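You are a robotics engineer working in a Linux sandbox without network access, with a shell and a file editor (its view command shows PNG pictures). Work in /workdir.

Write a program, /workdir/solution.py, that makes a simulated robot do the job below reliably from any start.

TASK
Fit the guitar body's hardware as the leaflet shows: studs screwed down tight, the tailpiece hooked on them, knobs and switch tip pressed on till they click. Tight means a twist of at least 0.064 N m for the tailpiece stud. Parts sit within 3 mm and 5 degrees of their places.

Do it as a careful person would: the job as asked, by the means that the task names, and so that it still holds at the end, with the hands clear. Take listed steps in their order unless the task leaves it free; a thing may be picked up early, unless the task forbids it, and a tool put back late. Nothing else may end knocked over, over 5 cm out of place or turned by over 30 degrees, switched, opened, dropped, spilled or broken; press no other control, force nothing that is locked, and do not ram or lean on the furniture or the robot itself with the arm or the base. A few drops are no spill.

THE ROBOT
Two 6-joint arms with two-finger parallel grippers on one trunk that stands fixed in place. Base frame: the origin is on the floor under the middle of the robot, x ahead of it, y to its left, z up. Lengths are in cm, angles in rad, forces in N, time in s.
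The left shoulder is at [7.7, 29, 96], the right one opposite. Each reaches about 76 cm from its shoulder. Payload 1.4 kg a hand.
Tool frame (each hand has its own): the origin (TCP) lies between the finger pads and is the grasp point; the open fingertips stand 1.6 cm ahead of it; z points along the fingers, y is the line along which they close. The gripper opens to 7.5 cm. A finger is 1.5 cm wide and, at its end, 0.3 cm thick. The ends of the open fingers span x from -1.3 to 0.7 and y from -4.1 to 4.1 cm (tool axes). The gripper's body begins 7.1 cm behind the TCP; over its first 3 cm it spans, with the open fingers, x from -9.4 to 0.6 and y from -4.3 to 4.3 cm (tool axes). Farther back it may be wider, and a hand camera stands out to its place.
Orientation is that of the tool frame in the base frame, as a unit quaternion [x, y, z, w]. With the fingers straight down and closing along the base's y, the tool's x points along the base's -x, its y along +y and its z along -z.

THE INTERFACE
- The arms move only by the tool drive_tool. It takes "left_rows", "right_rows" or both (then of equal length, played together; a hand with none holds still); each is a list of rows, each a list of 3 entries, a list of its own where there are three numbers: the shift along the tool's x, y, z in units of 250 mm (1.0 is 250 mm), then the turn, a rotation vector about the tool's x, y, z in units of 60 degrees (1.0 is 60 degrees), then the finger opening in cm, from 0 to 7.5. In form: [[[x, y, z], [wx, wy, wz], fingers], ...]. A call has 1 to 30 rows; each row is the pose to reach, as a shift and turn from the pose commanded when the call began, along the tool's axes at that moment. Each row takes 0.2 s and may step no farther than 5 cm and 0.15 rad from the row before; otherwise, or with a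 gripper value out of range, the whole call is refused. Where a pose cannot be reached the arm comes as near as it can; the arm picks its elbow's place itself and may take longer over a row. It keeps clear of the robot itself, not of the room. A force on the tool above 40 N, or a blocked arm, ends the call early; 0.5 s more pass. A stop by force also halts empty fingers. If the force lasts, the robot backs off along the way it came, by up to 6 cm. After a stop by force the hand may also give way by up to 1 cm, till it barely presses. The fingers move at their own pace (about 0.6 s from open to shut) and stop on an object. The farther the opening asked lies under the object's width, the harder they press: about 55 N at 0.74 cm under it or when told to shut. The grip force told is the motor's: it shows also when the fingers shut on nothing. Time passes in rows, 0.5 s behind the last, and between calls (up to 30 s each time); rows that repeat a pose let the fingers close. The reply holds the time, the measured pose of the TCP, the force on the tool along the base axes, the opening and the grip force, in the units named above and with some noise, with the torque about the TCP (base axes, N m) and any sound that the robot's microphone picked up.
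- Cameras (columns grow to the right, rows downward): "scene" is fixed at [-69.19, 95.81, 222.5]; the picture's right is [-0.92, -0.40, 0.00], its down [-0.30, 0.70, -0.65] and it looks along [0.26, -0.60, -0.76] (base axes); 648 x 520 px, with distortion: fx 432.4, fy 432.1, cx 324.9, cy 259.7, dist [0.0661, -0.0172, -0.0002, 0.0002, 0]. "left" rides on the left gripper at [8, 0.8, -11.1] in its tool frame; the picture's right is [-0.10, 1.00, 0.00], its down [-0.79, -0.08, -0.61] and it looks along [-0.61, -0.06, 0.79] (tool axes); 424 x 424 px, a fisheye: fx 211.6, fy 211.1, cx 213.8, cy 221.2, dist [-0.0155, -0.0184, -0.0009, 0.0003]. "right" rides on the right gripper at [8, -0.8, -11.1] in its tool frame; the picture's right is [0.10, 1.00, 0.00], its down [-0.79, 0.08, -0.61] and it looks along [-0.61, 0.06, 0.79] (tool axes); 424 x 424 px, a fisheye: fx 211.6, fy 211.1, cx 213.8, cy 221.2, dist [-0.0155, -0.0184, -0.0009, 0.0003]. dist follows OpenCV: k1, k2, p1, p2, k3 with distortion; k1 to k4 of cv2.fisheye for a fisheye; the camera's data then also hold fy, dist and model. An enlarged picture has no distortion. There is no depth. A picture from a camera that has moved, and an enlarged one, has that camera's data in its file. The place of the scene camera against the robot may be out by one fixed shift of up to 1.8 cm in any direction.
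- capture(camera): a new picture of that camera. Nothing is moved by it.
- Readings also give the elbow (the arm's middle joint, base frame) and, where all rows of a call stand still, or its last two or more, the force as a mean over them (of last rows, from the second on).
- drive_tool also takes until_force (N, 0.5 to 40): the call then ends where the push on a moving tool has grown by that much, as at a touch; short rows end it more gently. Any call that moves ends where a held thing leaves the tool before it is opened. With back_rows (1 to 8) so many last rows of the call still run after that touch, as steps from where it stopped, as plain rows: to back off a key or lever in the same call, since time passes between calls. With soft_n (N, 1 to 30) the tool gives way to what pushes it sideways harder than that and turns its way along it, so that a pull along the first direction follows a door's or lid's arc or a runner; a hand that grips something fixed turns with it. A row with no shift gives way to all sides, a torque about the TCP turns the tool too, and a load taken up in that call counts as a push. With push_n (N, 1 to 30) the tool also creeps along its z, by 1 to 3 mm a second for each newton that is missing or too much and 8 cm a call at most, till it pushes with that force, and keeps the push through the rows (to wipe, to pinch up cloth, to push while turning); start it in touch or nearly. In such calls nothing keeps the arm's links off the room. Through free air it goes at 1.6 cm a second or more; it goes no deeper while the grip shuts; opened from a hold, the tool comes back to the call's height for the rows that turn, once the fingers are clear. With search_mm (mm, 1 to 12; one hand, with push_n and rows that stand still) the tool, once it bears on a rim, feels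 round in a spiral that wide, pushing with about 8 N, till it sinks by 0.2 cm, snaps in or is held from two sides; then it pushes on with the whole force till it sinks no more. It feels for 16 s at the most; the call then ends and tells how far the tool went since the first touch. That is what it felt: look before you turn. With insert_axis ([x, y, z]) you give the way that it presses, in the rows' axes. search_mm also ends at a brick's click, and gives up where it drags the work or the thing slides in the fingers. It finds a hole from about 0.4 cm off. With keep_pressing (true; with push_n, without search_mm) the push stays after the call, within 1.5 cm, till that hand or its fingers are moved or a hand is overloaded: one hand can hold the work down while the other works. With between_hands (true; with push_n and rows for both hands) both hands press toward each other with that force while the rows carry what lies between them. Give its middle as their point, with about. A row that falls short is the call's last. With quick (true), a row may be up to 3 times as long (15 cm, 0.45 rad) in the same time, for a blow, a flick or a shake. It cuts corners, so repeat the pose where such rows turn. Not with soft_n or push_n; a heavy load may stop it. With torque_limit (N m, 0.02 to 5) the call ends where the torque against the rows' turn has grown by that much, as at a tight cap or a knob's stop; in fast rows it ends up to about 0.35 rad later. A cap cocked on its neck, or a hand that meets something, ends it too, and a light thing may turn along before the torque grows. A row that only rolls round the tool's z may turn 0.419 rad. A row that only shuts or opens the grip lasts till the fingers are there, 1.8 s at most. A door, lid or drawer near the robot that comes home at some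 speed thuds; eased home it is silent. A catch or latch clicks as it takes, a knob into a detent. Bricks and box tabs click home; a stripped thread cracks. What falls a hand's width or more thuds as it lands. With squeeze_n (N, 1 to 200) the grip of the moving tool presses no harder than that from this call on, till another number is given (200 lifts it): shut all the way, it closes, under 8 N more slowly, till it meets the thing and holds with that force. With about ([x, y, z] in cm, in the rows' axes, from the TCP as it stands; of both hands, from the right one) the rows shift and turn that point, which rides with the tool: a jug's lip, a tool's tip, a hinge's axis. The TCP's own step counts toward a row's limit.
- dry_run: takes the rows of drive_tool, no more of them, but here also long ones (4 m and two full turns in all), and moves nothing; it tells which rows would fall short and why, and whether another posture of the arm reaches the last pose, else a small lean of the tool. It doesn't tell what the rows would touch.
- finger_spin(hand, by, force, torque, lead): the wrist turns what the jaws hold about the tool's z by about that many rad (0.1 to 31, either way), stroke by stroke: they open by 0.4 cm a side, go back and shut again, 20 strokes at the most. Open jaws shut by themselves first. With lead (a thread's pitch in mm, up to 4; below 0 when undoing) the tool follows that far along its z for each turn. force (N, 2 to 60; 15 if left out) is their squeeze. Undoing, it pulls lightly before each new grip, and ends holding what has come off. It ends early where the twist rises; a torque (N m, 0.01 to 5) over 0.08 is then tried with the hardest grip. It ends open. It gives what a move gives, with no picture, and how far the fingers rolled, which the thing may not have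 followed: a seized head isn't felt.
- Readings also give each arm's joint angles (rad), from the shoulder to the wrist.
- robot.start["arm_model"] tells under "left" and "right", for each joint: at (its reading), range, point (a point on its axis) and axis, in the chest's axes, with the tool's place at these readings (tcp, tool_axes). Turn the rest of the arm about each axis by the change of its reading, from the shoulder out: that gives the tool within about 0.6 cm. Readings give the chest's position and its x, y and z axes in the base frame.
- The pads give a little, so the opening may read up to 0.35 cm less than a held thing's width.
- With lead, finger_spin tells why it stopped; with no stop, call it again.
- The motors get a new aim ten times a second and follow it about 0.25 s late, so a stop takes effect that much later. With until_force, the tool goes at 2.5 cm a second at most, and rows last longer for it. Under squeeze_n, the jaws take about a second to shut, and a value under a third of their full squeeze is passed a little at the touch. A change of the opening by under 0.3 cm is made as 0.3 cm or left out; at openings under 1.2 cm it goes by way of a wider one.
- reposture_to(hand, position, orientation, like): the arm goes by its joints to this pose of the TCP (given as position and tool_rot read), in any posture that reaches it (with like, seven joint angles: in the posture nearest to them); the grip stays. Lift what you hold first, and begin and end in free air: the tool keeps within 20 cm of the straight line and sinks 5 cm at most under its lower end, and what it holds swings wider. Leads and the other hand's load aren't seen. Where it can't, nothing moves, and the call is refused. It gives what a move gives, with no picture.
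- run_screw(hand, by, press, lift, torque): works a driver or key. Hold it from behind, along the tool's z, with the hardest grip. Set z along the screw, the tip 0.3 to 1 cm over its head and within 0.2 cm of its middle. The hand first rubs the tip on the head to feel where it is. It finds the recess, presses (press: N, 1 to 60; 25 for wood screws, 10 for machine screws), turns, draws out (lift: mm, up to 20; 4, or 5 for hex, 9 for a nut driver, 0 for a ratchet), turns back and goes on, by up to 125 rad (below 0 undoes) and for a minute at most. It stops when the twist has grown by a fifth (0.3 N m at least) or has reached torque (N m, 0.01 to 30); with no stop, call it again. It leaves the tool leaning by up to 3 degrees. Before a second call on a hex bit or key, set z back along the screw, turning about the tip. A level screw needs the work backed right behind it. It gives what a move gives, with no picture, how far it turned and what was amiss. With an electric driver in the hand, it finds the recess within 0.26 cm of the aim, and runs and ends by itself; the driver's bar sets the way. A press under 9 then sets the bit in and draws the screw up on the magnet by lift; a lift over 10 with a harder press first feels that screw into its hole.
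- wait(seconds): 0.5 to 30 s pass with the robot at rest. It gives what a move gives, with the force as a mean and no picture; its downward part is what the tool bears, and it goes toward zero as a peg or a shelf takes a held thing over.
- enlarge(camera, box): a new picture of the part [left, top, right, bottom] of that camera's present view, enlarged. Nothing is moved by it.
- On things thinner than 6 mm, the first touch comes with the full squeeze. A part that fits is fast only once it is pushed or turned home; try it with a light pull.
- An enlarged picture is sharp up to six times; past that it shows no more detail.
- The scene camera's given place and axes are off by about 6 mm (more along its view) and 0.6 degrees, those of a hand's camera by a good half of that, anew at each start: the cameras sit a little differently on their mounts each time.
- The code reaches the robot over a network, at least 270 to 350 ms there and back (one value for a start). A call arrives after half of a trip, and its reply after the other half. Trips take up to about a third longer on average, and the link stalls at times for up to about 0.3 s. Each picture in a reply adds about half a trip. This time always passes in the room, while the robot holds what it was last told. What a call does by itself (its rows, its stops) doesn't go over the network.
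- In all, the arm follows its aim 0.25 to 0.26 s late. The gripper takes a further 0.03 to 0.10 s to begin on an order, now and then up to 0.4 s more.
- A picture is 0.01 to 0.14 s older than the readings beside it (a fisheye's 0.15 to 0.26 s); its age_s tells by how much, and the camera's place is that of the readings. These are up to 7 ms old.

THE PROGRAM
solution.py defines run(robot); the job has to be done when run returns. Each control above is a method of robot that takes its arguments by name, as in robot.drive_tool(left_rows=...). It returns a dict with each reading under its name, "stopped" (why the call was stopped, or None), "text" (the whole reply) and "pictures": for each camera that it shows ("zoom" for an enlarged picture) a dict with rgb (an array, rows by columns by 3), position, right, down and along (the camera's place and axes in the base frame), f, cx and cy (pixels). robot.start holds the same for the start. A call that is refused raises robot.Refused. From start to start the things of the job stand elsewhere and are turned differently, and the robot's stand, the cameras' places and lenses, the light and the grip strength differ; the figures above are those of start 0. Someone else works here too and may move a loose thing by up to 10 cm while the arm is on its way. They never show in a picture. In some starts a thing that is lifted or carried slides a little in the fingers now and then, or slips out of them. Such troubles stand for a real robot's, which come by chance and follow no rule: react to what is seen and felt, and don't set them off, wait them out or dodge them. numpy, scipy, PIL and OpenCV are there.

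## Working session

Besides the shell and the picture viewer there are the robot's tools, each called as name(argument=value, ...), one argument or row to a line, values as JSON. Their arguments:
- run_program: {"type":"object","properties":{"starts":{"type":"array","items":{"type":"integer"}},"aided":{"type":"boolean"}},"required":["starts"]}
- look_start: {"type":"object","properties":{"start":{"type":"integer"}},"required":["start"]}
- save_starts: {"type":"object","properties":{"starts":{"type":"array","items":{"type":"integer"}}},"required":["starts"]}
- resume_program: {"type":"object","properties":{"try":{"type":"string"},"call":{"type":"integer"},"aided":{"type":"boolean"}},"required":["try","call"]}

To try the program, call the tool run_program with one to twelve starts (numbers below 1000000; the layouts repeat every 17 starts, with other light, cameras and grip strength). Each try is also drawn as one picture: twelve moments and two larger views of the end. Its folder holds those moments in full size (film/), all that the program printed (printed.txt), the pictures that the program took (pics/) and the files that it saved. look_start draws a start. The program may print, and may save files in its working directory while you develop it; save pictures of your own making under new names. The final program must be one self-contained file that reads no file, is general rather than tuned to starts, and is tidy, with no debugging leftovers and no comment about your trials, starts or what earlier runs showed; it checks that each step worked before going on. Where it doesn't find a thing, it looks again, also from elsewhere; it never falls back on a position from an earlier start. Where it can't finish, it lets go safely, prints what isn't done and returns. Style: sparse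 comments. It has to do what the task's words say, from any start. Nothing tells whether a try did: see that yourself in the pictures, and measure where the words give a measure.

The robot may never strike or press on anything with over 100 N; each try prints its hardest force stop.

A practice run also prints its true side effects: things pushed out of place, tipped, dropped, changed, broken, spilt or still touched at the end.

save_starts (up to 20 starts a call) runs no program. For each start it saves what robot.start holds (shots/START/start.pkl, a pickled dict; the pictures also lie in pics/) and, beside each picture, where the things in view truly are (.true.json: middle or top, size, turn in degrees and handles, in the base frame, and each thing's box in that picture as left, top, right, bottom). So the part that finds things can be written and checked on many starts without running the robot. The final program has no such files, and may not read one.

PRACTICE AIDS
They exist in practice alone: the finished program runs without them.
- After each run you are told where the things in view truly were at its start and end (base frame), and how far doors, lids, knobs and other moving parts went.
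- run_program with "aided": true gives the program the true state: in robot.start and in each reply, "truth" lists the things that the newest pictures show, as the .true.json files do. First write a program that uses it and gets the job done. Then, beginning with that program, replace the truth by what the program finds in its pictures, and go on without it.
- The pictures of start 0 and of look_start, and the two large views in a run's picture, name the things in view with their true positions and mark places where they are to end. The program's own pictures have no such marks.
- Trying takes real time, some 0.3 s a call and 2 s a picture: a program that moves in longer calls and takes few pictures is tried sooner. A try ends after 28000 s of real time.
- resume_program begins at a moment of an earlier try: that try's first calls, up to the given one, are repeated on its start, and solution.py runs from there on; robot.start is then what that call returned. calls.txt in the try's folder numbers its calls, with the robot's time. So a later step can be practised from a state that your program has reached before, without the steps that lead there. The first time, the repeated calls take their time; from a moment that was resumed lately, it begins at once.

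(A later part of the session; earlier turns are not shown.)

```bash
cd /workdir && cat src/d_shot.py src/e_chain.py
```

```text
# ---------------------------------------------------------------- pictures

def sample(image, u):
    u = np.asarray(u, np.float32)
    flat = u.reshape(-1, 2)
    flat = np.pad(flat, ((0, -len(flat) % 256 or 256), (0, 0))).reshape(-1, 256, 2)
    values = cv2.remap(image, flat, None, cv2.INTER_LINEAR, borderMode=cv2.BORDER_REPLICATE)
    return values.reshape((-1,) + image.shape[2:])[:u.size // 2].reshape(u.shape[:-1] + image.shape[2:])


class Shot:
    """A picture and the pose T of the camera that took it."""

    def __init__(self, picture, T):
        self.T = T
        self.k = np.array(picture['dist']) if picture.get('model') == 'fisheye' else None
        self.f = np.array([picture['f'], picture.get('fy', picture['f'])])
        self.c = np.array([picture['cx'], picture['cy']]) - (0 if self.k is None else 0.5)
        self.rgb = cv2.GaussianBlur(picture['rgb'].astype(np.float32), (0, 0), 0.8)
        self.size = np.array(self.rgb.shape[1::-1])
        self.seen = np.zeros(self.rgb.shape[:2], np.float32)
        self.seen[3:-3, 3:-3] = 1
        if self.k is not None:
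            self.seen *= norm(self.pixels() - self.c, axis=-1) < 0.93 * self.f[0]

    @property
    def eye(self):
        return self.T[:3, 3]

    def pixels(self):
        return np.stack(np.meshgrid(np.arange(self.size[0]), np.arange(self.size[1])), -1)

    def project(self, P):
        C = (np.asarray(P, float) - self.eye) @ self.T[:3, :3]
        if self.k is None:
            return C[..., :2] / np.maximum(C[..., 2:], 0.05) * self.f + self.c
        r = norm(C[..., :2], axis=-1, keepdims=True) + 1e-9
        t = np.minimum(np.arctan2(r, C[..., 2:]), 1.6)
        return C[..., :2] / r * t * np.polyval(np.r_[self.k[::-1], 1], t * t) * self.f + self.c

    def ray(self, u):
        x = (np.asarray(u, float) - self.c) / self.f
        r = t = norm(x, axis=-1, keepdims=True) + 1e-9
        if self.k is None:
            t = np.arctan(r)
        else:
            for _ in range(6):
                t = np.minimum(r / np.polyval(np.r_[self.k[::-1], 1], t * t), 1.6)
        return np.concatenate([x / r * np.sin(t), np.cos(t)], -1) @ self.T[:3, :3].T

    def on_level(self, u, z):
        d = self.ray(u)
        return self.eye + d * (z - self.eye[2]) / np.minimum(d[..., 2:], -0.02)

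    def scale(self, P):
        """Pixels per cm at a point."""
        across = unit(np.cross(P - self.eye, self.T[:3, 1]))
        return norm(self.project(P + 0.01 * across) - self.project(P), axis=-1) * 100

    def shows(self, P):
        return sample(self.seen, self.project(P)) > 0.99

    def block(self, points, margin=2):
        """Marks the convex hull of some points as hidden."""
        points = np.asarray(points, float)
        if self.k is not None:
            step = np.linspace(0, 1, 5)[:, None, None, None]
            few = points[::1 + len(points) // 24]
            points = np.vstack([points, (few * step + few[:, None] * (1 - step)).reshape(-1, 3)])
        points = points[(points - self.eye) @ self.T[:3, 2] > 0.5]
        if len(points) > 2:
            hull = cv2.convexHull(np.round(np.clip(self.project(points), -9000, 9000)).astype(np.int32))
            cv2.fillConvexPoly(self.seen, hull, 0)
            cv2.polylines(self.seen, [hull], True, 0, 2 * int(margin) + 1)

    def patch(self, P, span, px):
        """A pinhole view about a point, span cm wide at px pixels a cm."""
        n, ahead = int(span * px), unit(P - self.eye)
        view = copy.copy(self)
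        view.T = pose(self.eye, swing(self.T[:3, 2], ahead) @ self.T[:3, :3])
        view.k, view.f, view.c, view.size = None, np.full(2, px * norm(P - self.eye)), np.full(2, n / 2), np.array([n, n])
        u = self.project(self.eye + view.ray(view.pixels()))
        blur = 0.4 * self.scale(P) / px
        view.rgb = sample(cv2.GaussianBlur(self.rgb, (0, 0), blur) if blur > 0.6 else self.rgb, u)
        view.seen = sample(self.seen, u)
        return view

    def teal(self):
        r, g = self.rgb[..., 0], self.rgb[..., 1]
        return 250 * np.clip((g - r) / (g + r + 25), -0.02, 0.2)


def match(samples, shot, reach, channel=None):
    """Seeks an edge across each sample. With a channel, it must fall toward the outside."""
    P = samples[:, 0]
    u = shot.project(P)
    along = unit(shot.project(P + 0.01 * samples[:, 1]) - u)
    n = along[:, ::-1] * [1, -1]
    n *= np.where((n * (shot.project(P + 0.01 * samples[:, 2]) - u)).sum(1) < 0, -1, 1)[:, None]
    offset = np.arange(-np.ceil(reach) - 1.5, np.ceil(reach) + 1.6, 0.5)
    line = u[:, None] + n[:, None] * offset[:, None]
    image = shot.rgb if channel is None else channel
    profile = sum(sample(image, line + k * along[:, None]) for k in (-1.2, 0, 1.2)) / 3
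    rise = profile[:, 2:] - profile[:, :-2]
    if channel is None:
        strength = 100 * norm(rise, axis=2) / (40 + profile[:, 1:-1].mean(2))
    else:
        strength = -rise
    a, b, c, offset = strength[:, :-2], strength[:, 1:-1], strength[:, 2:], offset[2:-2]
    clear = sample(shot.seen, line[:, 2:-2]) > 0.99
    peak = (b >= a) & (b > c) & (b > 3.5) & clear
    score = peak * np.sqrt(np.clip(b, 0, 25)) * np.exp(-0.5 * (offset / (0.7 * reach)) ** 2)
    i, k = np.arange(len(u)), score.argmax(1)
    a, b, c = a[i, k], b[i, k], c[i, k]
    shift = offset[k] + np.clip(0.25 * (a - c) / np.minimum(a - 2 * b + c, -1e-6), -0.25, 0.25)
    return u + n * shift[:, None], n, (score[i, k] > 0) * np.minimum(b / 10, 1), clear[:, len(offset) // 2]


class Fit:
    """Moves a shape's pose T until its edges lie on those of the pictures.

    The prior is a covariance (or six deviations) of the shift and of the turn about the pivot.
    """

    def __init__(self, shape, T, shots, prior, reaches, pivot=None, channel=None, mean=None):
        pivot = T[:3, 3] if pivot is None else pivot
        prior = np.asarray(prior, float)
        stiff = inv(np.diag(prior ** 2) if prior.ndim == 1 else prior)
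        channels = [channel(shot) if channel else None for shot in shots]
        mean = T if mean is None else mean
        x, self.T = np.r_[apply(T @ inv(mean), pivot) - pivot, gap(mean, T)[3:]], T
        for reach in reaches:
            found, self.count = [], 0
            for shot, image in zip(shots, channels):
                local = shape.edges(apply(inv(self.T), shot.eye))
                samples = carried(self.T, local)
                keep = shot.shows(samples[:, 0])
                if keep.sum() > 2:
                    px = np.clip(reach * np.median(shot.scale(samples[keep, 0])), 1.5, 45)
                    u, n, weight, clear = match(samples[keep], shot, px, image)
                    found.append((shot, local[keep, 0], u, n, weight, max(px / 3, 0.6)))
                    self.count += clear.sum()
            self.hits = 0
            for _ in range(4):
                self.info, pull, self.hits = np.zeros((6, 6)), np.zeros(6), 0
                for shot, local, u, n, weight, sigma in found:
                    P = apply(self.T, local)
                    here = shot.project(P)
                    r = ((here - u) * n).sum(1)
                    G = ((shot.project(P + 0.01 * np.eye(3)[:, None]) - here) * n).sum(2).T * 100
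                    J = np.c_[G, np.cross(P - pivot - x[:3], G)]
                    w = weight / (1 + (r / (1.5 * sigma)) ** 2) ** 2
                    self.hits += w.sum()
                    self.info += J.T * w @ J / sigma ** 2
                    pull += J.T @ (w * r) / sigma ** 2
                x = x - np.linalg.solve(self.info + stiff, pull + stiff @ x)
                self.T = moved(mean, x, pivot)
        self.x, self.stiff = x, stiff
        self.support = self.hits / max(self.count, 12)


# ---------------------------------------------------------------- kinematics

JOINTS = [0, 1, 3, 4, 5, 6]


def lever(r):
    """Carries a shift and turn over to a point that lies r farther on."""
    M = np.eye(6)
    M[:3, 3:] = np.cross(np.eye(3), r).T
    return M


def frame(columns, p=(0, 0, 0)):
    return pose(p, Rotation.from_matrix(np.array(columns, float).T).as_matrix())


class Chain:
    """An arm as the robot itself reckons it."""

    MASSES = np.array([1.47, 0.98, 0.47, 0.4, 0.7])

    def __init__(self, model, chest):
        self.zero, self.range = np.array(model['at'])[JOINTS], np.array(model['range'])[JOINTS]
        self.points, self.axes = np.array(model['point'])[JOINTS] + chest, unit(model['axis'])[JOINTS]
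        self.home = frame(model['tool_axes'], np.array(model['tcp']) + chest)

    def forward(self, q):
        """The tool's pose, its Jacobian and the torques of gravity."""
        R, t, axes, points = np.eye(3), np.zeros(3), np.zeros((6, 3)), np.zeros((6, 3))
        for i in range(6):
            axes[i], points[i] = R @ self.axes[i], R @ self.points[i] + t
            R = R @ rot(self.axes[i] * (q[i] - self.zero[i]))
            t = points[i] - R @ self.points[i]
        T = pose(t, R) @ self.home
        centres = np.vstack([(points[1:-1] + points[2:]) / 2, points[5] + T[:3, :3] @ [1, 0, 3]])
        moments = np.cumsum((self.MASSES[:, None] * centres)[::-1], 0)[::-1]
        moments -= np.cumsum(self.MASSES[::-1])[::-1, None] * points[1:]
        gravity = np.r_[0, 0.0981 * (axes[1:, 1] * moments[:, 0] - axes[1:, 0] * moments[:, 1])]
        return T, np.vstack([np.cross(axes, T[:3, 3] - points).T, axes.T]), gravity

    def tool(self, q):
        return self.forward(q)[0]

    def postures(self, T):
        """Elbow-up joint angles for many poses at once; one out of reach gets a straight elbow."""
        x, z = T[..., :3, 0], T[..., :3, 2]
        wrist = T[..., :3, 3] - 4.4 * x - 16.63 * z - np.r_[self.points[0, :2], self.points[1, 2]]
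        out, hand = unit(wrist * [1, 1, 0]), self.axes[0, 2]
        side = np.cross(Z, out)
        pitch = np.arctan2((z * out).sum(-1), z[..., 2]) % (2 * np.pi)
        r, h = (wrist * out).sum(-1) - 2 - 7.4 * np.sin(pitch), wrist[..., 2] - 7.4 * np.cos(pitch)
        bend = np.arccos(np.clip((r * r + h * h - 26.4 ** 2 - 25.22 ** 2) / (2 * 26.4 * 25.22), -1, 1))
        shoulder = np.arctan2(r, h) - np.arctan2(25.22 * np.sin(bend), 26.4 + 25.22 * np.cos(bend))
        elbow, ahead = bend + 0.24, out * np.cos(pitch)[..., None] - Z * np.sin(pitch)[..., None]
        return np.stack([hand * np.arctan2(out[..., 1], out[..., 0]), shoulder, elbow, pitch - shoulder - elbow,
                         np.arccos(np.clip(hand * (z * side).sum(-1), -1, 1)),
                         -hand * np.arctan2((T[..., :3, 1] * ahead).sum(-1), (x * ahead).sum(-1))], -1)

    def room(self, q):
        """How far the joints are from their limits and the elbow from being straight."""
        return np.minimum(np.minimum(q - self.range[:, 0], self.range[:, 1] - q).min(-1), 0.4 * (q[..., 2] - 0.45))


class Calibration:
    """Learns from sightings of the body where the tool truly is at given joint readings.

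    Unknown are the arm's base, its joints' offsets, their sag and backlash, and the tool's seat.
    """

    MEAN = np.r_[np.zeros(18), -0.002, -0.001, -0.0003, -0.0008, -0.001, -0.0008, np.zeros(6)]
    SPREAD = np.r_[3, 3, 0.8, 0.015, 0.015, 0.04, [0.04] * 6, 1e-6, 0.002, 0.004, 0.015, 0.02, 1e-6,
                   [0.001] * 6, [0.15] * 3, [0.008] * 3]
    NOISE = np.diag(np.r_[[0.05] * 3, [0.002] * 3] ** 2)

    def __init__(self, chain, base):
        self.chain = chain
        self.restart(base)

    def restart(self, base):
        self.base, self.x, self.cov, self.sightings = base, self.MEAN.copy(), np.diag(self.SPREAD ** 2), []
        self.bias, self.bias_at = np.zeros(6), np.zeros(6)

    def model(self, q, way):
        x, gravity = self.x, self.chain.forward(q)[2]
        T, J, _ = self.chain.forward(q + x[6:12] + x[12:18] * gravity + x[18:24] * way)
        shoulder = apply(self.base, self.chain.points[1])
        base = moved(self.base, x[:6], shoulder)
        T = base @ T @ pose(x[24:27], rot(x[27:]))
        J = np.kron(np.eye(2), base[:3, :3]) @ J
        return T, J, np.hstack([lever(T[:3, 3] - shoulder - x[:3]), J, J * gravity, J * way, np.kron(np.eye(2), T[:3, :3])])

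    def predict(self, q, way):
        """The model, with what it missed at the latest sighting if that was near."""
        T, J, _ = self.model(q, way)
        return moved(T, self.bias * np.exp(-(norm(q - self.bias_at) / 0.6) ** 2)), J

    def doubt(self, q, way):
        H = self.model(q, way)[2]
        return H @ self.cov @ H.T + 4 * self.NOISE

    def learn(self, q, way, T, info):
        weight = np.linalg.solve(np.eye(6) + info @ self.NOISE, info)
        self.sightings = [s for s in self.sightings if norm(s[0] - q) > 0.08][-50:] + [(q, way, T, weight)]
        for _ in range(3 if len(self.sightings) < 6 else 1):
            A, b = np.diag(self.SPREAD ** -2), (self.MEAN - self.x) / self.SPREAD ** 2
            for at, moving, seen, W in self.sightings:
                guess, _, H = self.model(at, moving)
                r = gap(guess, seen)
                trust = 1 / (1 + r @ W @ r / 30) if len(self.sightings) > 5 else 1
                A, b = A + trust * H.T @ W @ H, b + trust * H.T @ W @ r
            self.cov = inv(A)
            self.x = self.x + self.cov @ b
        self.bias, self.bias_at = self.NOISE @ weight @ gap(self.model(q, way)[0], T), q

    def solve(self, T, q, way=0):
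        for _ in range(25):
            guess, J = self.predict(q, way)
            step = np.linalg.lstsq(J, gap(guess, T), rcond=None)[0]
            q = q + step / max(1, abs(step).max() / 0.5)
            if abs(step).max() < 2e-5:
                return q
        return None

    def postures(self, T):
        base = moved(self.base, self.x[:6], apply(self.base, self.chain.points[1]))
        return self.chain.postures(inv(base) @ T) - self.x[6:12] - self.x[12:18] * [0, 10, 5, 1, 0, 0]

    def posture(self, T):
        q = self.solve(T, self.postures(T))
        if q is None or self.chain.room(q) < 0.02:
            raise Trouble('a pose is out of reach')
        return q
```

```bash
cd /workdir && cat src/f_arm.py src/g_sight.py
```

```text
# ---------------------------------------------------------------- arms

SLACK = np.array([6, 25, 14, 13, 13, 13]) / 1000     # half of each joint's dead band
SAG = np.array([0, -4, -1, -1, 0, 0]) / 1000         # its middle
SUBSETS = [np.flatnonzero([k >> j & 1 for j in range(6)]) for k in range(1, 64)]


class Fingers:
    """The outline of the fingertips in the tool frame."""

    def __init__(self, width):
        self.half = width / 2

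    def edges(self, eye):
        outer = np.vstack([stroke([0.62, 0.31, 1.3], [0.58, 0.72, -0.9], Y, 0.15),
                           stroke([0.59, 0.07, 1.57], [0.59, 0.25, 1.57], Z, 0.04)])
        inner = np.vstack([stroke([0.45, 0.014, 1.6], [-0.55, 0.014, 1.6], -Y, 0.2),
                           stroke([-1.1, 0.02, 1.15], [-3.4, 0.07, -1.9], -Y, 0.4)])
        return np.vstack([shifted(np.vstack([outer, inner]) if self.half - side * eye[1] > 0.5 else outer,
                                  [0, self.half]) * [1, side, 1] for side in (-1, 1)])

    def points(self):
        """Points all over the hand, its camera and the wrist."""
        levels = ((1.7, -0.75, 0.3), (0.9, -1.4, 0.45), (0, -2.1, 0.6), (-1.2, -3, 0.8), (-3, -4.8, 1.2), (-5, -7, 1.5))
        finger = np.array([(x, self.half + y, z) for z, back, thick in levels
                           for x in np.linspace(back, 0.65, 4) for y in (0, thick)])
        body = [(x, y * half, z) for z, half in ((-7.1, 4.5), (-10, 5.5), (-14, 4.5), (-19, 4))
                for x in np.linspace(-9.4, 0.6, 6) for y in np.linspace(-1, 1, 6)]
        camera = [(x, y, z) for x, z in ((4, -10.5), (7, -10), (9.8, -11.8), (10.5, -14)) for y in (-2.5, 0, 2.5)]
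        return np.vstack([finger, finger * [1, -1, 1], body, camera])

    def hulls(self):
        levels = [(1.62, -0.8, 0.3), (-1.15, -3.0, 0.8), (-7.2, -9.4, 4.0)]
        rings = [np.array([(x, self.half + y, z) for x in (0.66, back) for y in (0, thick)]) for z, back, thick in levels]
        fingers = [np.vstack(rings[k:k + 2]) * [1, side, 1] for k in (0, 1) for side in (-1, 1)]
        return fingers + [np.array([(x, y, z) for x in (1.2, -9.4) for y in (-7, 7) for z in (-6.6, -16)])]


class Arm:
    def __init__(self, robot, side, base):
        self.robot, self.side, self.grip = robot, side, 7.5
        self.chain = Chain(robot.start['arm_model'][side], robot.start['chest position'])
        self.cal = Calibration(self.chain, base)
        self.q, self.way = np.array(robot.start[side + '_joint angles'])[JOINTS], np.zeros(6)
        self.read(robot.start)
        self.aim, self.edges = self.q.copy(), SAG + np.outer([-1, 1], SLACK)
        self.lens = robot.start['pictures'][side]
        self.mount = inv(self.chain.tool(self.q)) @ frame([self.lens[k] for k in ('right', 'down', 'along')],
                                                         self.lens['position'])

    def read(self, reply):
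        q = np.array(reply[self.side + '_joint angles'])[JOINTS]
        T, J, _ = self.chain.forward(q)
        q += J[:3].T @ np.linalg.solve(J[:3] @ J[:3].T + 800 * np.eye(3), reply[self.side + '_position'] - T[:3, 3])
        self.q = q
        self.force, self.width = np.array(reply[self.side + '_force']), reply[self.side + '_gripper_width']
        return reply

    @property
    def tool(self):
        return self.cal.predict(self.q, self.way)[0]

    @property
    def camera(self):
        return self.tool @ self.mount

    def send(self, aims, **options):
        """Commands a list of joint angles, in as many rows and calls as they need."""
        steps = [self.aim]
        for aim in aims:
            d = gap(self.chain.tool(steps[-1]), self.chain.tool(aim))
            steps += list(np.linspace(steps[-1], aim, int(max(norm(d[:3]) / 4.5, norm(d[3:]) / 0.135)) + 2)[1:])
        for first in range(1, len(steps), 30):
            origin = inv(self.chain.tool(self.aim))
            shifts = [origin @ self.chain.tool(aim) for aim in steps[first:first + 30]]
            rows = [[list(D[:3, 3] / 25), list(log(D[:3, :3]) * 3 / np.pi), self.grip] for D in shifts]
            reply = self.read(self.robot.drive_tool(**{self.side + '_rows': rows}, **options))
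            self.aim = steps[first:first + 30][-1]
            if reply['stopped']:
                self.aim = self.q.copy()
                break
        return reply

    def follow(self, path, hold=2, free=True, **options):
        """Moves freely along joint angles, each joint led by its dead band, and eases off at the end."""
        start, last, way, aims = self.q, self.q, np.zeros(6), []
        for q in path:
            moving = abs(q - last) > 0.001
            turned = np.where(moving, np.sign(q - last), way)
            lead = np.where(turned > 0, self.edges[1], np.where(turned < 0, self.edges[0], self.aim - self.q))
            if (turned != way).any():
                aims.append(last + lead - turned * 0.3 * SLACK)
            way, last = turned, np.where(moving, q, last)
            aims.append(last + lead)
        self.way = np.where(way, way, self.way)
        reply = self.send(aims + aims[-1:] * hold + [aims[-1] - 0.5 * way * SLACK], **options)
        short = last - self.q
        if not free and not reply['stopped']:
            return reply
        if reply['stopped'] or abs(short).max() > 0.06:
            self.aim = self.q + np.clip(self.aim - self.q, *self.edges)
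            raise Trouble('the %s arm was held up (%s)' % (self.side, reply['stopped']))
        stuck = abs(self.q - start) < 0.0008
        change = np.where(stuck, way * 0.002 + short * 0.4, short * 0.4)
        self.edges += np.array([way < 0, way > 0]) * np.clip(change, -0.005, 0.005)
        self.edges = np.clip(self.edges, SAG + np.outer([-2, 0.1], SLACK), SAG + np.outer([-0.1, 2], SLACK))
        return reply

    def path(self, T, step=2.5):
        """Joint angles along a straight line."""
        here = self.tool
        d, path = gap(here, T), [self.q]
        for share in np.linspace(0, 1, int(max(norm(d[:3]), 28 * norm(d[3:])) / step) + 2)[1:]:
            q = self.cal.solve(moved(here, share * d), path[-1], self.way)
            if q is not None:
                q = self.cal.solve(moved(here, share * d), q, np.where(abs(q - self.q) > 0.004, np.sign(q - self.q), self.way))
            if q is None or self.chain.room(q) < 0:
                raise Trouble('a pose is out of reach')
            path.append(q)
        return path[1:]

    def line(self, T, step=2.5, **options):
        return self.follow(self.path(T, step), **options)

    def swing(self, T):
        """Moves by the joints."""
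        q = self.cal.posture(T)
        n = int(max(norm(T[:3, 3] - self.tool[:3, 3]) / 3.5, abs(q - self.q).max() / 0.1)) + 2
        return self.follow(np.linspace(self.q, q, n)[1:])

    def settle(self, T, within, point=(0, 0, 0), tries=12):
        """Nudges the joints that help most, until a point of the tool is in place.

        within holds the errors allowed: along x, y, z in cm, and about them in degrees.
        """
        within = np.r_[within[:3], np.radians(within[3:])]
        for _ in range(tries):
            here, J = self.cal.predict(self.q, self.way)
            scale = lever(here[:3, :3] @ point) / within[:, None]
            error, J = scale @ gap(here, T), scale @ J
            if norm(error) < 1:
                return True
            best = np.inf
            for joints in SUBSETS:
                A = J[:, joints]
                step = np.linalg.solve(A.T @ A + 100 * np.eye(len(joints)), A.T @ error)
                cost = norm(error - A @ step) ** 2 + norm(A * 0.0015) ** 2
                if cost < best and abs(step).min() > 0.0005:
                    best, change = cost, np.bincount(joints, step, 6)
            if best == np.inf:
                return True
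            lash = -self.cal.x[18:24] * (np.sign(change) - self.way) * (change != 0)
            self.follow([self.q + np.sign(change) * np.maximum(abs(change + lash), 0.0011)], hold=1)
        return False

    def jaws(self, width, **options):
        self.grip = width
        return self.send([self.aim] * 3, **options)

    def picture(self, at=None, span=3.0, fingers=True):
        """The whole view, or the part of it that is span cm wide about a point."""
        if at is None:
            picture = self.robot.capture(camera=self.side)['pictures'][self.side]
        else:
            whole = Shot(self.lens, self.camera)
            half = np.clip(whole.scale(at) * span / 2, 12, 130)
            u = np.clip(whole.project(at), half, whole.size - half)
            box = [int(round(v)) for v in np.r_[u - half, u + half]]
            picture = self.robot.enlarge(camera=self.side, box=box)['pictures']['zoom']
        shot = Shot(picture, self.camera)
        for hull in Fingers(self.width).hulls() if fingers else ():
            shot.block(apply(self.tool, hull), 3)
        return shot


# ---------------------------------------------------------------- finding the body

class Skyline:
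    def __init__(self, body):
        self.edges = body.outline


def grid(low, high, step, z):
    x, y = np.meshgrid(np.arange(low[0], high[0], step), np.arange(low[1], high[1], step), indexing='ij')
    return np.stack([x, y, np.full_like(x, z, float)], -1)


def body_in(shot, body):
    """Where the body's plan best covers the teal of a picture, and how much of it does."""
    P = grid(shot.eye[:2] - 60, shot.eye[:2] + 60, 0.6, 0)
    u = shot.project(P)
    dull = sample(shot.rgb, u).min(-1) < 215
    votes = (np.where(sample(shot.teal(), u) > 28, 1, -0.6 * dull) * shot.shows(P)).astype(np.float32)
    local, best = grid([-24, -24], [24.1, 24.1], 0.6, 0), (0, None)
    for yaw in range(-180, 180, 5):
        inside = body.covers(local @ turn(Z, yaw)).astype(np.float32)
        plan = 2 * inside - cv2.dilate(inside, np.ones((9, 9)))
        score = cv2.matchTemplate(votes, plan, cv2.TM_CCORR) / inside.sum()
        i, j = np.unravel_index(score.argmax(), score.shape)
        if score[i, j] > best[0]:
            best = score[i, j], pose(P[i + 40, j + 40], turn(Z, yaw))
    return best


class Bench:
    """Both arms and what they know of the body."""

    def __init__(self, robot):
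        self.robot, self.body, self.fitted = robot, Body(), []
        base = pose([-42, 0, -78.4])
        self.left, self.right = Arm(robot, 'left', base), Arm(robot, 'right', base)

    def cover(self, shot, arm):
        for shape, T in self.fitted:
            shot.block(apply(T, shape.points), 2)
        other = self.right if arm is self.left else self.left
        for hull in Fingers(other.width).hulls():
            shot.block(apply(other.tool, hull), 8)
        return shot

    def sight(self, arm, shots, least=0.35):
        """Corrects the arm's calibration, and the pictures' poses, by the body's edges in them."""
        tool, doubt = arm.tool, arm.cal.doubt(arm.q, arm.way)
        corners = np.vstack([lever(np.array([x, y, 0]) - tool[:3, 3])[:2] for x in (-9, 9) for y in (-12, 12)])
        reach = 2.5 * np.sqrt(np.diag(corners @ doubt @ corners.T).max())
        masked = [self.cover(copy.deepcopy(shot), arm) for shot in shots]
        T = np.eye(4)
        if reach > 0.9:
            T = Fit(Skyline(self.body), T, masked[:1], doubt, np.geomspace(min(reach, 4), 0.4, 5), tool[:3, 3], Shot.teal).T
        fit = Fit(self.body, T, masked, doubt, np.geomspace(np.clip(reach, 0.3, 0.7), 0.08, 4), tool[:3, 3], mean=np.eye(4))
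        self.last = fit, masked
        if fit.support < least:
            return False
        arm.cal.learn(arm.q, arm.way, inv(fit.T) @ tool, fit.info)
        for shot in shots:
            shot.T = arm.camera
        return True

    def find_body(self, arm):
        for x, y in ((37, 9), (31, 4), (43, 18), (26, -2), (30, 20)):
            try:
                arm.swing(arm.cal.base @ pose([x, y if arm is self.left else -y, 96], self.facing(arm)))
            except Trouble:
                continue
            shot = arm.picture()
            share, T = body_in(shot, self.body)
            if share > 0.3:
                for each in (self.left, self.right):
                    if each is arm or not each.cal.sightings:
                        each.cal.restart(inv(T) @ arm.cal.base if each is not arm else each.cal.base)
                arm.cal.restart(inv(T) @ arm.cal.base)
                shot.T = arm.camera
                if self.sight(arm, [shot]):
                    return
        raise Trouble('the body is not in sight')

    def facing(self, arm):
        return turn(Z, -35 if arm is self.left else 45) @ turn(Y, -4) @ DOWN

    def find_fingers(self, arm):
        """Finds where the camera truly sits on the hand."""
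        arm.jaws(7.5)
        tool = arm.tool
        shots = [arm.picture(apply(tool, [0, side * 3.9, 0.3]), 4.2, fingers=False) for side in (-1, 1)]
        fit = Fit(Fingers(arm.width), tool, shots, [0.5, 0.3, 0.6] + [0.005] * 3, np.geomspace(0.7, 0.03, 8),
                  arm.camera[:3, 3], lambda shot: -100 * np.log(shot.rgb[..., 1] + 10))
        self.last = fit, shots
        if fit.support > 0.5:
            arm.mount = inv(fit.T) @ tool @ arm.mount
            arm.cal.sightings = [(q, way, T @ inv(tool) @ fit.T, W) for q, way, T, W in arm.cal.sightings]
            arm.cal.learn(*arm.cal.sightings[-1])
        return fit.support > 0.5
```

```bash
cd /workdir && cat src/h_parts.py src/i_work.py dev/hz.py dev/build.py
```

```text
# ---------------------------------------------------------------- the parts
# A part's frame has its origin in the middle of the end that goes down, and z up as fitted.

def tailpiece_shape():
    section = [(-0.85, 0), (0.85, 0), (0.85, 0.8), (0.36, 1.35), (-0.42, 1.35), (-0.85, 0.8)]
    ears = [block([side * x0, y0, 0.2], [side * x1, y1, 0.68]) for side in (-1, 1)
            for x0, x1, y0, y1 in ((3.28, 5.06, 0.29, 0.84), (3.28, 3.64, -0.84, 0.29), (4.56, 5.06, -0.84, 0.29))]
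    creases = np.vstack([stroke([-3.28, y, z], [3.28, y, z], Z, 0.4) for y, z in section[3:5]])
    return Group(Placed(Prism(section, -3.28, 3.28), frame([Y, Z, X])), *ears, marks=creases)


def bridge_shape():
    holes = [shifted(ring(0.215, 0.87, 12), [x, 0]) for x in POSTS[:, 0]]
    return Group(Prism(rounded(8.77, 1.35, 0.674), 0, 0.87, 0.2), block([-2.95, -0.2, 0.87], [2.95, 0.2, 1.15], 9),
                 marks=np.vstack(holes + [loop(rounded(6.1, 1.0, 0), 0.87, 0.3)]))


class Part:
    """A kind of part; rests lists its tilts at rest, each with the step of the headings to try."""

    def __init__(self, name, shape, width, rests, period=360):
        self.name, self.shape, self.width, self.period = name, shape, width, period
        self.round = isinstance(shape, Lathe)
        self.middle = (shape.points.min(0) + shape.points.max(0)) / 2
        self.rests = [turn(Z, yaw) @ turn(Y, tilt) for tilt, step in rests for yaw in range(0, period, step)]

    def resting(self, R, spot):
        """The pose with the middle over a spot of a level surface."""
        offsets = (self.shape.points - self.middle) @ R.T
        return pose(np.asarray(spot) - offsets[:, 2].min() * Z - R @ self.middle, R)

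    def centre(self, T):
        return apply(T, self.middle)

    def floor(self, T):
        return apply(T, self.shape.points)[:, 2].min()


PICKUP = Part('pickup', Prism(rounded(8.57, 3.48, 0.65, 3), 0, 2.23, 0.25), 3.48, [(0, 5)], 180)
STUD = Part('stud', Lathe([(0.32, 0), (0.4, 0.1), (0.4, 1.0), (0.65, 1.0), (0.65, 1.17), (0.37, 1.17), (0.37, 1.84),
                           (0.65, 1.84), (0.65, 2.2)],
                          [(0.32, 0), (0.65, 1.0), (0.65, 1.17), (0.65, 1.84), (0.65, 2.2)], 0.08),
            1.3, [(90, 10), (0, 360), (180, 360)])
TAILPIECE = Part('tailpiece', tailpiece_shape(), 1.7, [(0, 4)])
BRIDGE = Part('bridge', bridge_shape(), 1.35, [(0, 4)], 180)
KNOB = Part('knob', Lathe([(1.23, 0), (1.17, 1.42), (1.05, 1.57)], [(1.23, 0), (1.17, 1.42), (0.82, 1.59)]),
            2.4, [(0, 360), (180, 360), (92, 15), (37, 20)])
TIP = Part('switch tip', Lathe([(0.36, 0), (0.5, 1.47), (0.14, 1.8)], [(0.36, 0), (0.19, 0), (0.14, 1.8)], 0.06),
           0.95, [(84.5, 10), (0, 360)])


def edge_maps(shot):
    """How plain an edge each pixel shows, for eight directions of its normal."""
    gy, gx = np.gradient(200 * np.log(40 + shot.rgb), axis=(0, 1))
    a = np.arange(8) * np.pi / 8
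    plain = np.array([np.minimum(norm(gx * c + gy * s, axis=2) / 14, 1) for c, s in zip(np.cos(a), np.sin(a))])
    maps = (plain - 0.6 * np.roll(plain, 4, 0)) * shot.seen + 0.2 * (1 - shot.seen)
    return [cv2.dilate(m.astype(np.float32), np.ones((2, 2))) for m in maps]


def likely_poses(part, shot, spot, radius, count=3):
    """Slides the part's outline, in all its resting poses, over the picture near a spot of a surface."""
    px = np.clip(40 / part.shape.span, 7, 14)
    view = shot.patch(spot + 0.6 * Z, 2 * radius + 1.5 * part.shape.span + 1.5, px)
    maps, slide, found = edge_maps(view), int(radius * px), []
    maps = [np.pad(m, slide) for m in maps]
    for R in part.rests:
        T = part.resting(R, spot)
        samples = carried(T, part.shape.edges(apply(inv(T), view.eye)))
        u = view.project(samples[:, 0])
        along = view.project(samples[:, 0] + 0.01 * samples[:, 1]) - u
        bins = np.round(np.arctan2(along[:, 0], -along[:, 1]) * 8 / np.pi).astype(int) % 8
        cells = np.unique(np.c_[np.clip(np.round(u + 0.5), 0, view.size - 1).astype(int), bins], axis=0)
        score = sum(maps[k][y:y + 2 * slide + 1, x:x + 2 * slide + 1] for x, y, k in cells) / len(cells)
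        j, i = np.unravel_index(score.argmax(), score.shape)
        centre = part.centre(T)
        shift = view.on_level(view.project(centre) + [i - slide, j - slide], centre[2]) - centre
        found.append((score[j, i], pose(shift) @ T))
    return sorted(found, key=lambda f: -f[0])[:count]


# ---------------------------------------------------------------- moving among the things

def raised(T, height):
    return pose(height * Z) @ T


def hand(point, yaw, tilt, depth, roll=0):
    """The tool pose that has the pads on a point and the fingertips depth cm under it.

    With a tilt below zero the fingers point along the heading yaw, above zero against it.
    """
    R = turn(Z, yaw) @ turn(X, roll) @ turn(Y, tilt) @ DOWN
    corner = [np.interp(tilt, [-25, 0, 25], [0.65, -0.05, -0.75]), 0, 1.7]
    lowest = min((R @ [x, 0, 1.7])[2] for x in (0.65, -0.75))
    offset = R @ corner
    return pose(np.asarray(point) - [offset[0], offset[1], lowest + depth], R)


class Thing:
    def __init__(self, part, T):
        self.part, self.T = part, T

    @property
    def centre(self):
        return self.part.centre(self.T)


class Relief:
    """A height map of the bench."""

    LOW, STEP = np.array([-50, -80]), 0.2

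    def __init__(self, body, solids):
        P = grid(self.LOW, -self.LOW, self.STEP, 0)
        self.height = np.where(body.covers(P), 0, np.where((abs(P[..., :2]) < [16, 20]).all(-1), MAT, TABLE))
        for points in [shape.points + np.r_[at, 0] for at, shape in body.fittings] + solids:
            for z in np.unique(np.round(points[:, 2], 1)):
                hull = cv2.convexHull(self.cell(points[points[:, 2] > z - 0.06])[:, ::-1].astype(np.int32))
                x, y, w, h = cv2.boundingRect(hull)
                part = self.height[y:y + h, x:x + w]
                mask = cv2.fillConvexPoly(np.zeros((h, w), np.uint8), hull - [x, y], 1) > 0
                part[mask] = np.maximum(part[mask], z)

    def cell(self, P):
        return np.clip(np.round((P[..., :2] - self.LOW) / self.STEP).astype(int), 0, np.array(self.height.shape) - 1)

    def grown(self, cm):
        n = 2 * round(cm / self.STEP) + 1
        other = copy.copy(self)
        other.height = cv2.dilate(self.height, cv2.getStructuringElement(cv2.MORPH_ELLIPSE, (n, n)))
        return other

    def at(self, P):
        i = self.cell(P)
        return self.height[i[..., 0], i[..., 1]]

    def clearance(self, T, points):
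        P = points @ np.swapaxes(T[..., :3, :3], -1, -2) + T[..., None, :3, 3]
        return P[..., 2] - self.at(P)


def spread(T, deviations):
    """A covariance in outer axes from deviations (cm, degrees) along the axes of a pose."""
    R = np.kron(np.eye(2), T[:3, :3])
    return R @ np.diag(np.r_[deviations[:3], np.radians(deviations[3:])] ** 2) @ R.T


class Work(Bench):
    things, boards = (), ()

    def relief(self, but=None):
        return Relief(self.body, list(self.boards) + [apply(t.T, t.part.shape.points) for t in self.things if t is not but])

    def travel(self, arm, T, held=None, margin=1.5):
        """Moves by the joints, lifting the shoulder as far as it takes to pass over everything."""
        q, relief, points = arm.cal.posture(T), self.relief(held).grown(1.2), Fingers(arm.width).points()
        if held:
            points = np.vstack([points, apply(held.G, held.part.shape.points)])
        n = int(max(norm(T[:3, 3] - arm.tool[:3, 3]) / 3, abs(q - arm.q).max() / 0.1)) + 2
        path, lift, up = np.linspace(arm.q, q, n), np.zeros(n), -np.eye(6)[1]
        for _ in range(12):
            poses = np.array([arm.cal.predict(p, 0)[0] for p in path + np.outer(lift, up)])
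            lack = margin - relief.clearance(poses, points).min(1)
            if lack.max() < 0.2:
                break
            lift += np.clip(lack, 0, 3) / 35
        lift = np.maximum(lift, np.maximum(np.r_[lift[1:], 0], np.r_[0, lift[:-1]]))
        lift = np.minimum(np.maximum.accumulate(lift), np.maximum.accumulate(lift[::-1])[::-1])
        arm.follow(np.vstack([(path + np.outer(lift, up))[int(lift[0] == 0):], q]))

    def view(self, arm, *targets):
        """The whole view and close-ups of (point, span), with their poses put right by the body."""
        shots = [arm.picture()] + [arm.picture(point, span) for point, span in targets]
        self.sighted = self.sight(arm, shots)
        return shots

    def refit(self, thing, shots, deviations, axes=np.eye(4)):
        reach = np.clip(2 * max(deviations[:3]), 0.15, 0.8)
        fit = Fit(thing.part.shape, thing.T, shots, spread(axes, deviations), np.geomspace(reach, 0.05, 6), thing.centre)
        return fit


# ---- dev harness
import pickle, io, time, os, sys, traceback
np.set_printoptions(precision=3, suppress=True, linewidth=170)
LOG = []
class Tap:
    def __init__(s, robot, n=0):
        s.robot, s.start, s.Refused, s.n = robot, robot.start, robot.Refused, n
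        s.truth = {}; s.t = 0
    def __getattr__(s, name):
        def call(**kw):
            r = getattr(s.robot, name)(**kw); s.n += 1; LOG.append((name, kw, r)); s.t = r.get('t', s.t); s.r = r
            if 'truth' in r: s.truth = r['truth']
            extra = [l for l in r['text'].split('\n') if l and not l.startswith(('left_', 'right_', 'chest', 't:', 'left joints', 'right joints'))]
            if extra and name not in ('capture', 'enlarge'): print('   #%d' % s.n, ' | '.join(extra)[:300])
            return r
        return call
class Pk(pickle.Pickler):
    def persistent_id(s, o):
        if isinstance(o, Tap): return 'robot'
        if isinstance(o, type) and globals().get(o.__name__) is o and o.__module__ == Tap.__module__: return 'c' + o.__name__
        for k, v in SHARED.items():
            if o is v: return 'g' + k
SHARED = {k: v for k, v in globals().items() if isinstance(v, Solid)}
def dump(o, f):
    with open(f, 'wb') as h: Pk(h).dump(o)
def load(f, robot=None):
    class Un(pickle.Unpickler):
        def persistent_load(s, k): return robot if k == 'robot' else globals()[k[1:]]
    return Un(open(f, 'rb')).load()
def checkpoint(b, name):
    dump((b.robot.n, b), name + '.ck'); print('checkpoint', name, 'call', b.robot.n, 't', b.robot.t)
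def restore(robot, f):
    tap = Tap(robot); tap.n, b = load('/workdir/runs/' + f + '.ck', tap); b.body = Body(); return b
def draw(shot, items, sc=2, col=(255, 0, 255)):
    im = cv2.resize(shot.rgb[:, :, ::-1].astype(np.uint8), None, fx=sc, fy=sc, interpolation=cv2.INTER_CUBIC)
    m = cv2.resize(shot.seen, None, fx=sc, fy=sc) < .5; im[m] = im[m] * .8 + [40, 0, 0]
    for shape, T in items:
        P = apply(T, shape.edges(apply(inv(T), shot.eye))[:, 0])
        for u in shot.project(P):
            if np.abs(u).max() < 3000: cv2.circle(im, tuple(np.round(((u + .5) * sc - .5) * 16).astype(int)), 10, col, -1, cv2.LINE_AA, 4)
    return im
def mont(ims, cols, out='/workdir/dev/m.png', labels=None):
    ims = [i.copy() for i in ims]
    for k, i in enumerate(ims): cv2.putText(i, str(labels[k] if labels else k), (3, 14), 0, .45, (0, 255, 255), 1)
    h = max(i.shape[0] for i in ims); w = max(i.shape[1] for i in ims)
    ims = [np.pad(i, ((0, h - i.shape[0]), (0, w - i.shape[1]), (0, 0))) for i in ims]
    while len(ims) % cols: ims.append(np.zeros_like(ims[0]))
    cv2.imwrite(out, np.vstack([np.hstack(ims[i:i + cols]) for i in range(0, len(ims), cols)]))
IMS = []
def show(label, shot, items=(), sc=1): IMS.append((label, draw(shot, items, sc)))
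def deg(d): return np.r_[d[:3], np.degrees(d[3:])]
def guarded(f):
    def run(robot):
        try: f(robot)
        except Exception: traceback.print_exc(file=sys.stdout)
        for k in range(0, len(IMS), 20): mont([i[1] for i in IMS[k:k + 20]], 5 if len(IMS) > 12 else 4, 'show%d.png' % (k // 20), [i[0] for i in IMS[k:k + 20]])
        dump((robot.start, LOG), 'log.pkl'); dump(VIEWS, 'views.pkl')
    return run
def truth(b, name):
    return [t for t in b.robot.truth if t['name'].endswith(name) and 'centre' in t]
def boot(robot, arms='LR'):
    b = Bench(Tap(robot)); L, R = b.left, b.right
    b.B = np.array([t['centre'] for t in robot.start['truth'] if t['name'] == 'guitar body'][0]); b.B[2] = 78.4
    b.B[:2] = np.round((b.B[:2] - [4.5, 3]) / 5) * 5 + [4.5, 3]; b.B[1] += .05
    for A, O in ((R, L), (L, R)):
        s = 1 if A is L else -1
        if A.side[0].upper() not in arms: continue
        O.swing(O.cal.base @ pose([28, -35 * s, 96], DOWN))
        b.find_body(A)
        for k, (p, yaw, tilt) in enumerate((([-4, 2, 9], -40, -12), ([-6, 6 * s, 5], -70, -20), ([-3, 5 * s, 6], 10, -35), ([-9, 4 * s, 5], -20, 10))):
            try: A.swing(pose(p, turn(Z, yaw * s) @ turn(Y, tilt) @ DOWN))
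            except Trouble: continue
            ok = b.sight(A, [A.picture()])
            if k == 0: print('fingers', b.find_fingers(A))
            if not ok: print('sight failed')
        A.line(moved(A.tool, np.r_[0, 0, 6, 0, 0, 0]))
    return b
def work(b):
    b.__class__ = Work
    if not b.things: b.things = []
    return b
def tr(b, name, near=None):
    ts = truth(b, name)
    if near is not None: ts = sorted(ts, key=lambda t: norm((np.array(t['centre']) - b.B - near)[:2]))[:1]
    return [(np.round(np.array(t['centre']) - b.B, 2).tolist(), t['yaw'], t['tilt']) for t in ts]
def box(c, size, yaw, z0, z1):
    return apply(pose([c[0], c[1], 0], turn(Z, yaw)), block([-size[0] / 2, -size[1] / 2, z0], [size[0] / 2, size[1] / 2, z1]).points)
def scene1(b):
    B = b.B; o = lambda x, y, z: np.array([x, y, z]) - B
    def th(part, R, x, y, z): t = Thing(part, part.resting(R, o(x, y, z))); b.things.append(t); return t
    lie = lambda h, t=90: turn(Z, h) @ turn(Y, t)
    b.things = []
    b.pu = [th(PICKUP, turn(Z, 47), 50.7, -27.2, 74), th(PICKUP, turn(Z, -69), 63.1, -24.6, 74)]
    b.st = [th(STUD, lie(161), 26.8, 34.4, 74), th(STUD, lie(78), 54.8, 18.3, 74)]
    b.tp = th(TAILPIECE, np.eye(3), 41.5, 24.1, 76.3); b.br = th(BRIDGE, np.eye(3), 41.5, 29.5, 76.3)
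    b.kn = [th(KNOB, np.eye(3), 41.1, -28.6, 74), th(KNOB, np.eye(3), 20.1, -29.7, 75), th(KNOB, lie(-90, 40), 30, -36.2, 74)]
    b.tip = th(TIP, lie(22, 84.5), 40.4, -22.8, 74)
    b.boards = [box(o(35, 27, 0), (27, 13), 0, TABLE, -3.4), box(o(23.4, -29.4, 0), (12.5, 12.5), 1, TABLE, -3.4)]
def look(b, A, th, dev, tag, axes=None, span=None, extra=(), upd=True):
    if getattr(th, 'G', None) is not None: th.T = A.tool @ th.G
    c = th.centre; span = span or th.part.shape.span * 1.2 + 1
    s = b.view(A, (c, span), *extra)
    if getattr(th, 'G', None) is not None: th.T = A.tool @ th.G
    f = b.refit(th, s[1:], dev, np.eye(4) if axes is None else A.tool)
    print(tag, 'sight', b.sighted, round(b.last[0].support, 2), deg(b.last[0].x), '| fit', round(f.support, 2), deg(f.x), '| at', f.T[:3, 3], 'z', f.T[:3, 2], 'h %.1f' % heading(f.T[:3, 0]))
    if upd:
        th.T = f.T
        if getattr(th, 'G', None) is not None: th.G = inv(A.tool) @ f.T
    for x in s[1:]: show(tag, x, [(th.part.shape, f.T), (b.body, np.eye(4))])
    VIEWS.append((tag, s, th.part.name, f.T, A.tool, A.width))
    return f
VIEWS = []
REST = [.3, .3, .03, .3, .3, 4]

def ident(b, A, th, tag, floor, radius=.8):
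    c = th.centre; s = b.view(A, (c, th.part.shape.span * 1.2 + 2.5)); res = []
    for sc, T in likely_poses(th.part, s[1], np.r_[c[:2], floor], radius, 8):
        t = Thing(th.part, T); f = b.refit(t, s[1:], [.2, .2, .03, .3, .3, 8]); res.append((f.support, sc, f.T))
    res.sort(key=lambda r: -r[0]); print(tag, b.sighted, [(round(r[0], 2), round(float(r[1]), 2), round(heading(r[2][:3, 2]))) for r in res])
    th.T = res[0][2]; show(tag, s[1], [(th.part.shape, th.T)]); VIEWS.append((tag, s, th.part.name, th.T, A.tool, A.width))
def pick(b, A, th, grip, opening, squeeze, tag, rest=REST):
    A.jaws(opening); b.travel(A, raised(grip(), 2.5)); look(b, A, th, rest, tag + ' hover')
    A.line(raised(grip(), .4)); A.settle(raised(grip(), .2), [.08, .08, .1, .5, .5, 1], [0, 0, 1.5]); look(b, A, th, rest, tag + ' low')
    A.settle(grip(), [.08, .08, .04, .5, .5, 1], [0, 0, 1.5]); print('off', deg(gap(grip(), A.tool)))
    r = A.jaws(0, squeeze_n=squeeze); print('width', A.width, r[A.side + '_grip_force']); look(b, A, th, [.1, .1, .03, 1, 1, 3], tag + ' shut')
    th.G = inv(A.tool) @ th.T
    A.line(raised(A.tool, 2)); print('G', th.G[:3, 3], th.G[:3, 2])
def put(b, A, th, goal, opening, tag, dev=[.05, .03, .05, .5, 2, .5], within=[.05, .05, .04, .7, .7, 2]):
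    b.travel(A, raised(goal, 2) @ inv(th.G), th); look(b, A, th, dev, tag + ' over', 1)
    T = lambda h: raised(goal, h) @ inv(th.G)
    A.line(T(.35)); A.settle(T(.2), [.08, .08, .1, .7, .7, 2], th.G[:3, 3]); look(b, A, th, dev, tag + ' near', 1)
    print(A.settle(T(0), within, th.G[:3, 3]), deg(gap(goal, A.tool @ th.G)))
    if opening:
        A.jaws(opening); th.T = A.tool @ th.G; th.G = None
        A.line(raised(A.tool, 2.5))
def upright(th, p, yaw, tilt):
    T = pose(p, turn(Z, yaw) @ turn(Y, tilt) @ DOWN) @ th.G
    return pose(p, swing(T[:3, 2], Z) @ T[:3, :3])
def screw(b, A, th, c, n=13):
    top = 2.03; th.T = pose(np.r_[c, top - 2.2])
    H = lambda yaw, z: hand(np.r_[c, z], yaw, 0, .75)
    yaws = np.arange(-180, 180, 5); ok = yaws[A.chain.room(A.cal.postures(np.array([H(y, 2) for y in yaws]))) > .1]
    hi, lo = ok[-1], ok[-1] - 200
    A.jaws(2.6); b.travel(A, raised(H(hi, top), 2.5)); b.view(A); A.line(H(hi, top)); A.settle(H(hi, top), [.15, .15, .1, 2, 2, 5], [0, 0, 1.5], 3)
    def arc(a, z0, e, z1):
        path = [A.q]
        for y, z in zip(np.linspace(a, e, 8), np.linspace(z0, z1, 8)): path.append(A.cal.solve(H(y, z), path[-1], A.way))
        return path[2:]
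    for k in range(n):
        A.jaws(0, squeeze_n=35); low = max(top - .07, 1.29)
        r = A.follow(arc(hi, top - .1, lo, low - .1), free=False); print('tw %.2f %.0f' % (r[A.side + '_torque'][2], (A.aim - A.q)[5] * 1000), end=' '); top = low
        A.jaws(2.6); A.follow(arc(lo, top, hi, top)); print(np.round(gap(H(hi, top), A.tool)[:3], 2), end=' | ')
    A.line(raised(A.tool, 3)); th.T = pose(np.r_[c, -.9]); look(b, A, th, [.02, .02, .15, .2, .2, 1], 'end'); print(tr(b, 'stud', th.centre))
import sys,glob,numpy as np
def text(extra=()):
    s=''.join(open(f).read() for f in sorted(glob.glob('/workdir/src/[a-z]_*.py')))
    if '#OUTLINE#' in s:
        O=np.load('/workdir/dev/outline.npy')
        s=s.replace('#OUTLINE#','\n'.join('    '+' '.join('(%.2f, %.2f),'%tuple(p) for p in O[i:i+6]) for i in range(0,len(O),6)))
    return s+''.join(open(f).read() for f in extra)
if __name__=='__main__':
    open('/workdir/solution.py','w').write(text(sys.argv[1:]))
```

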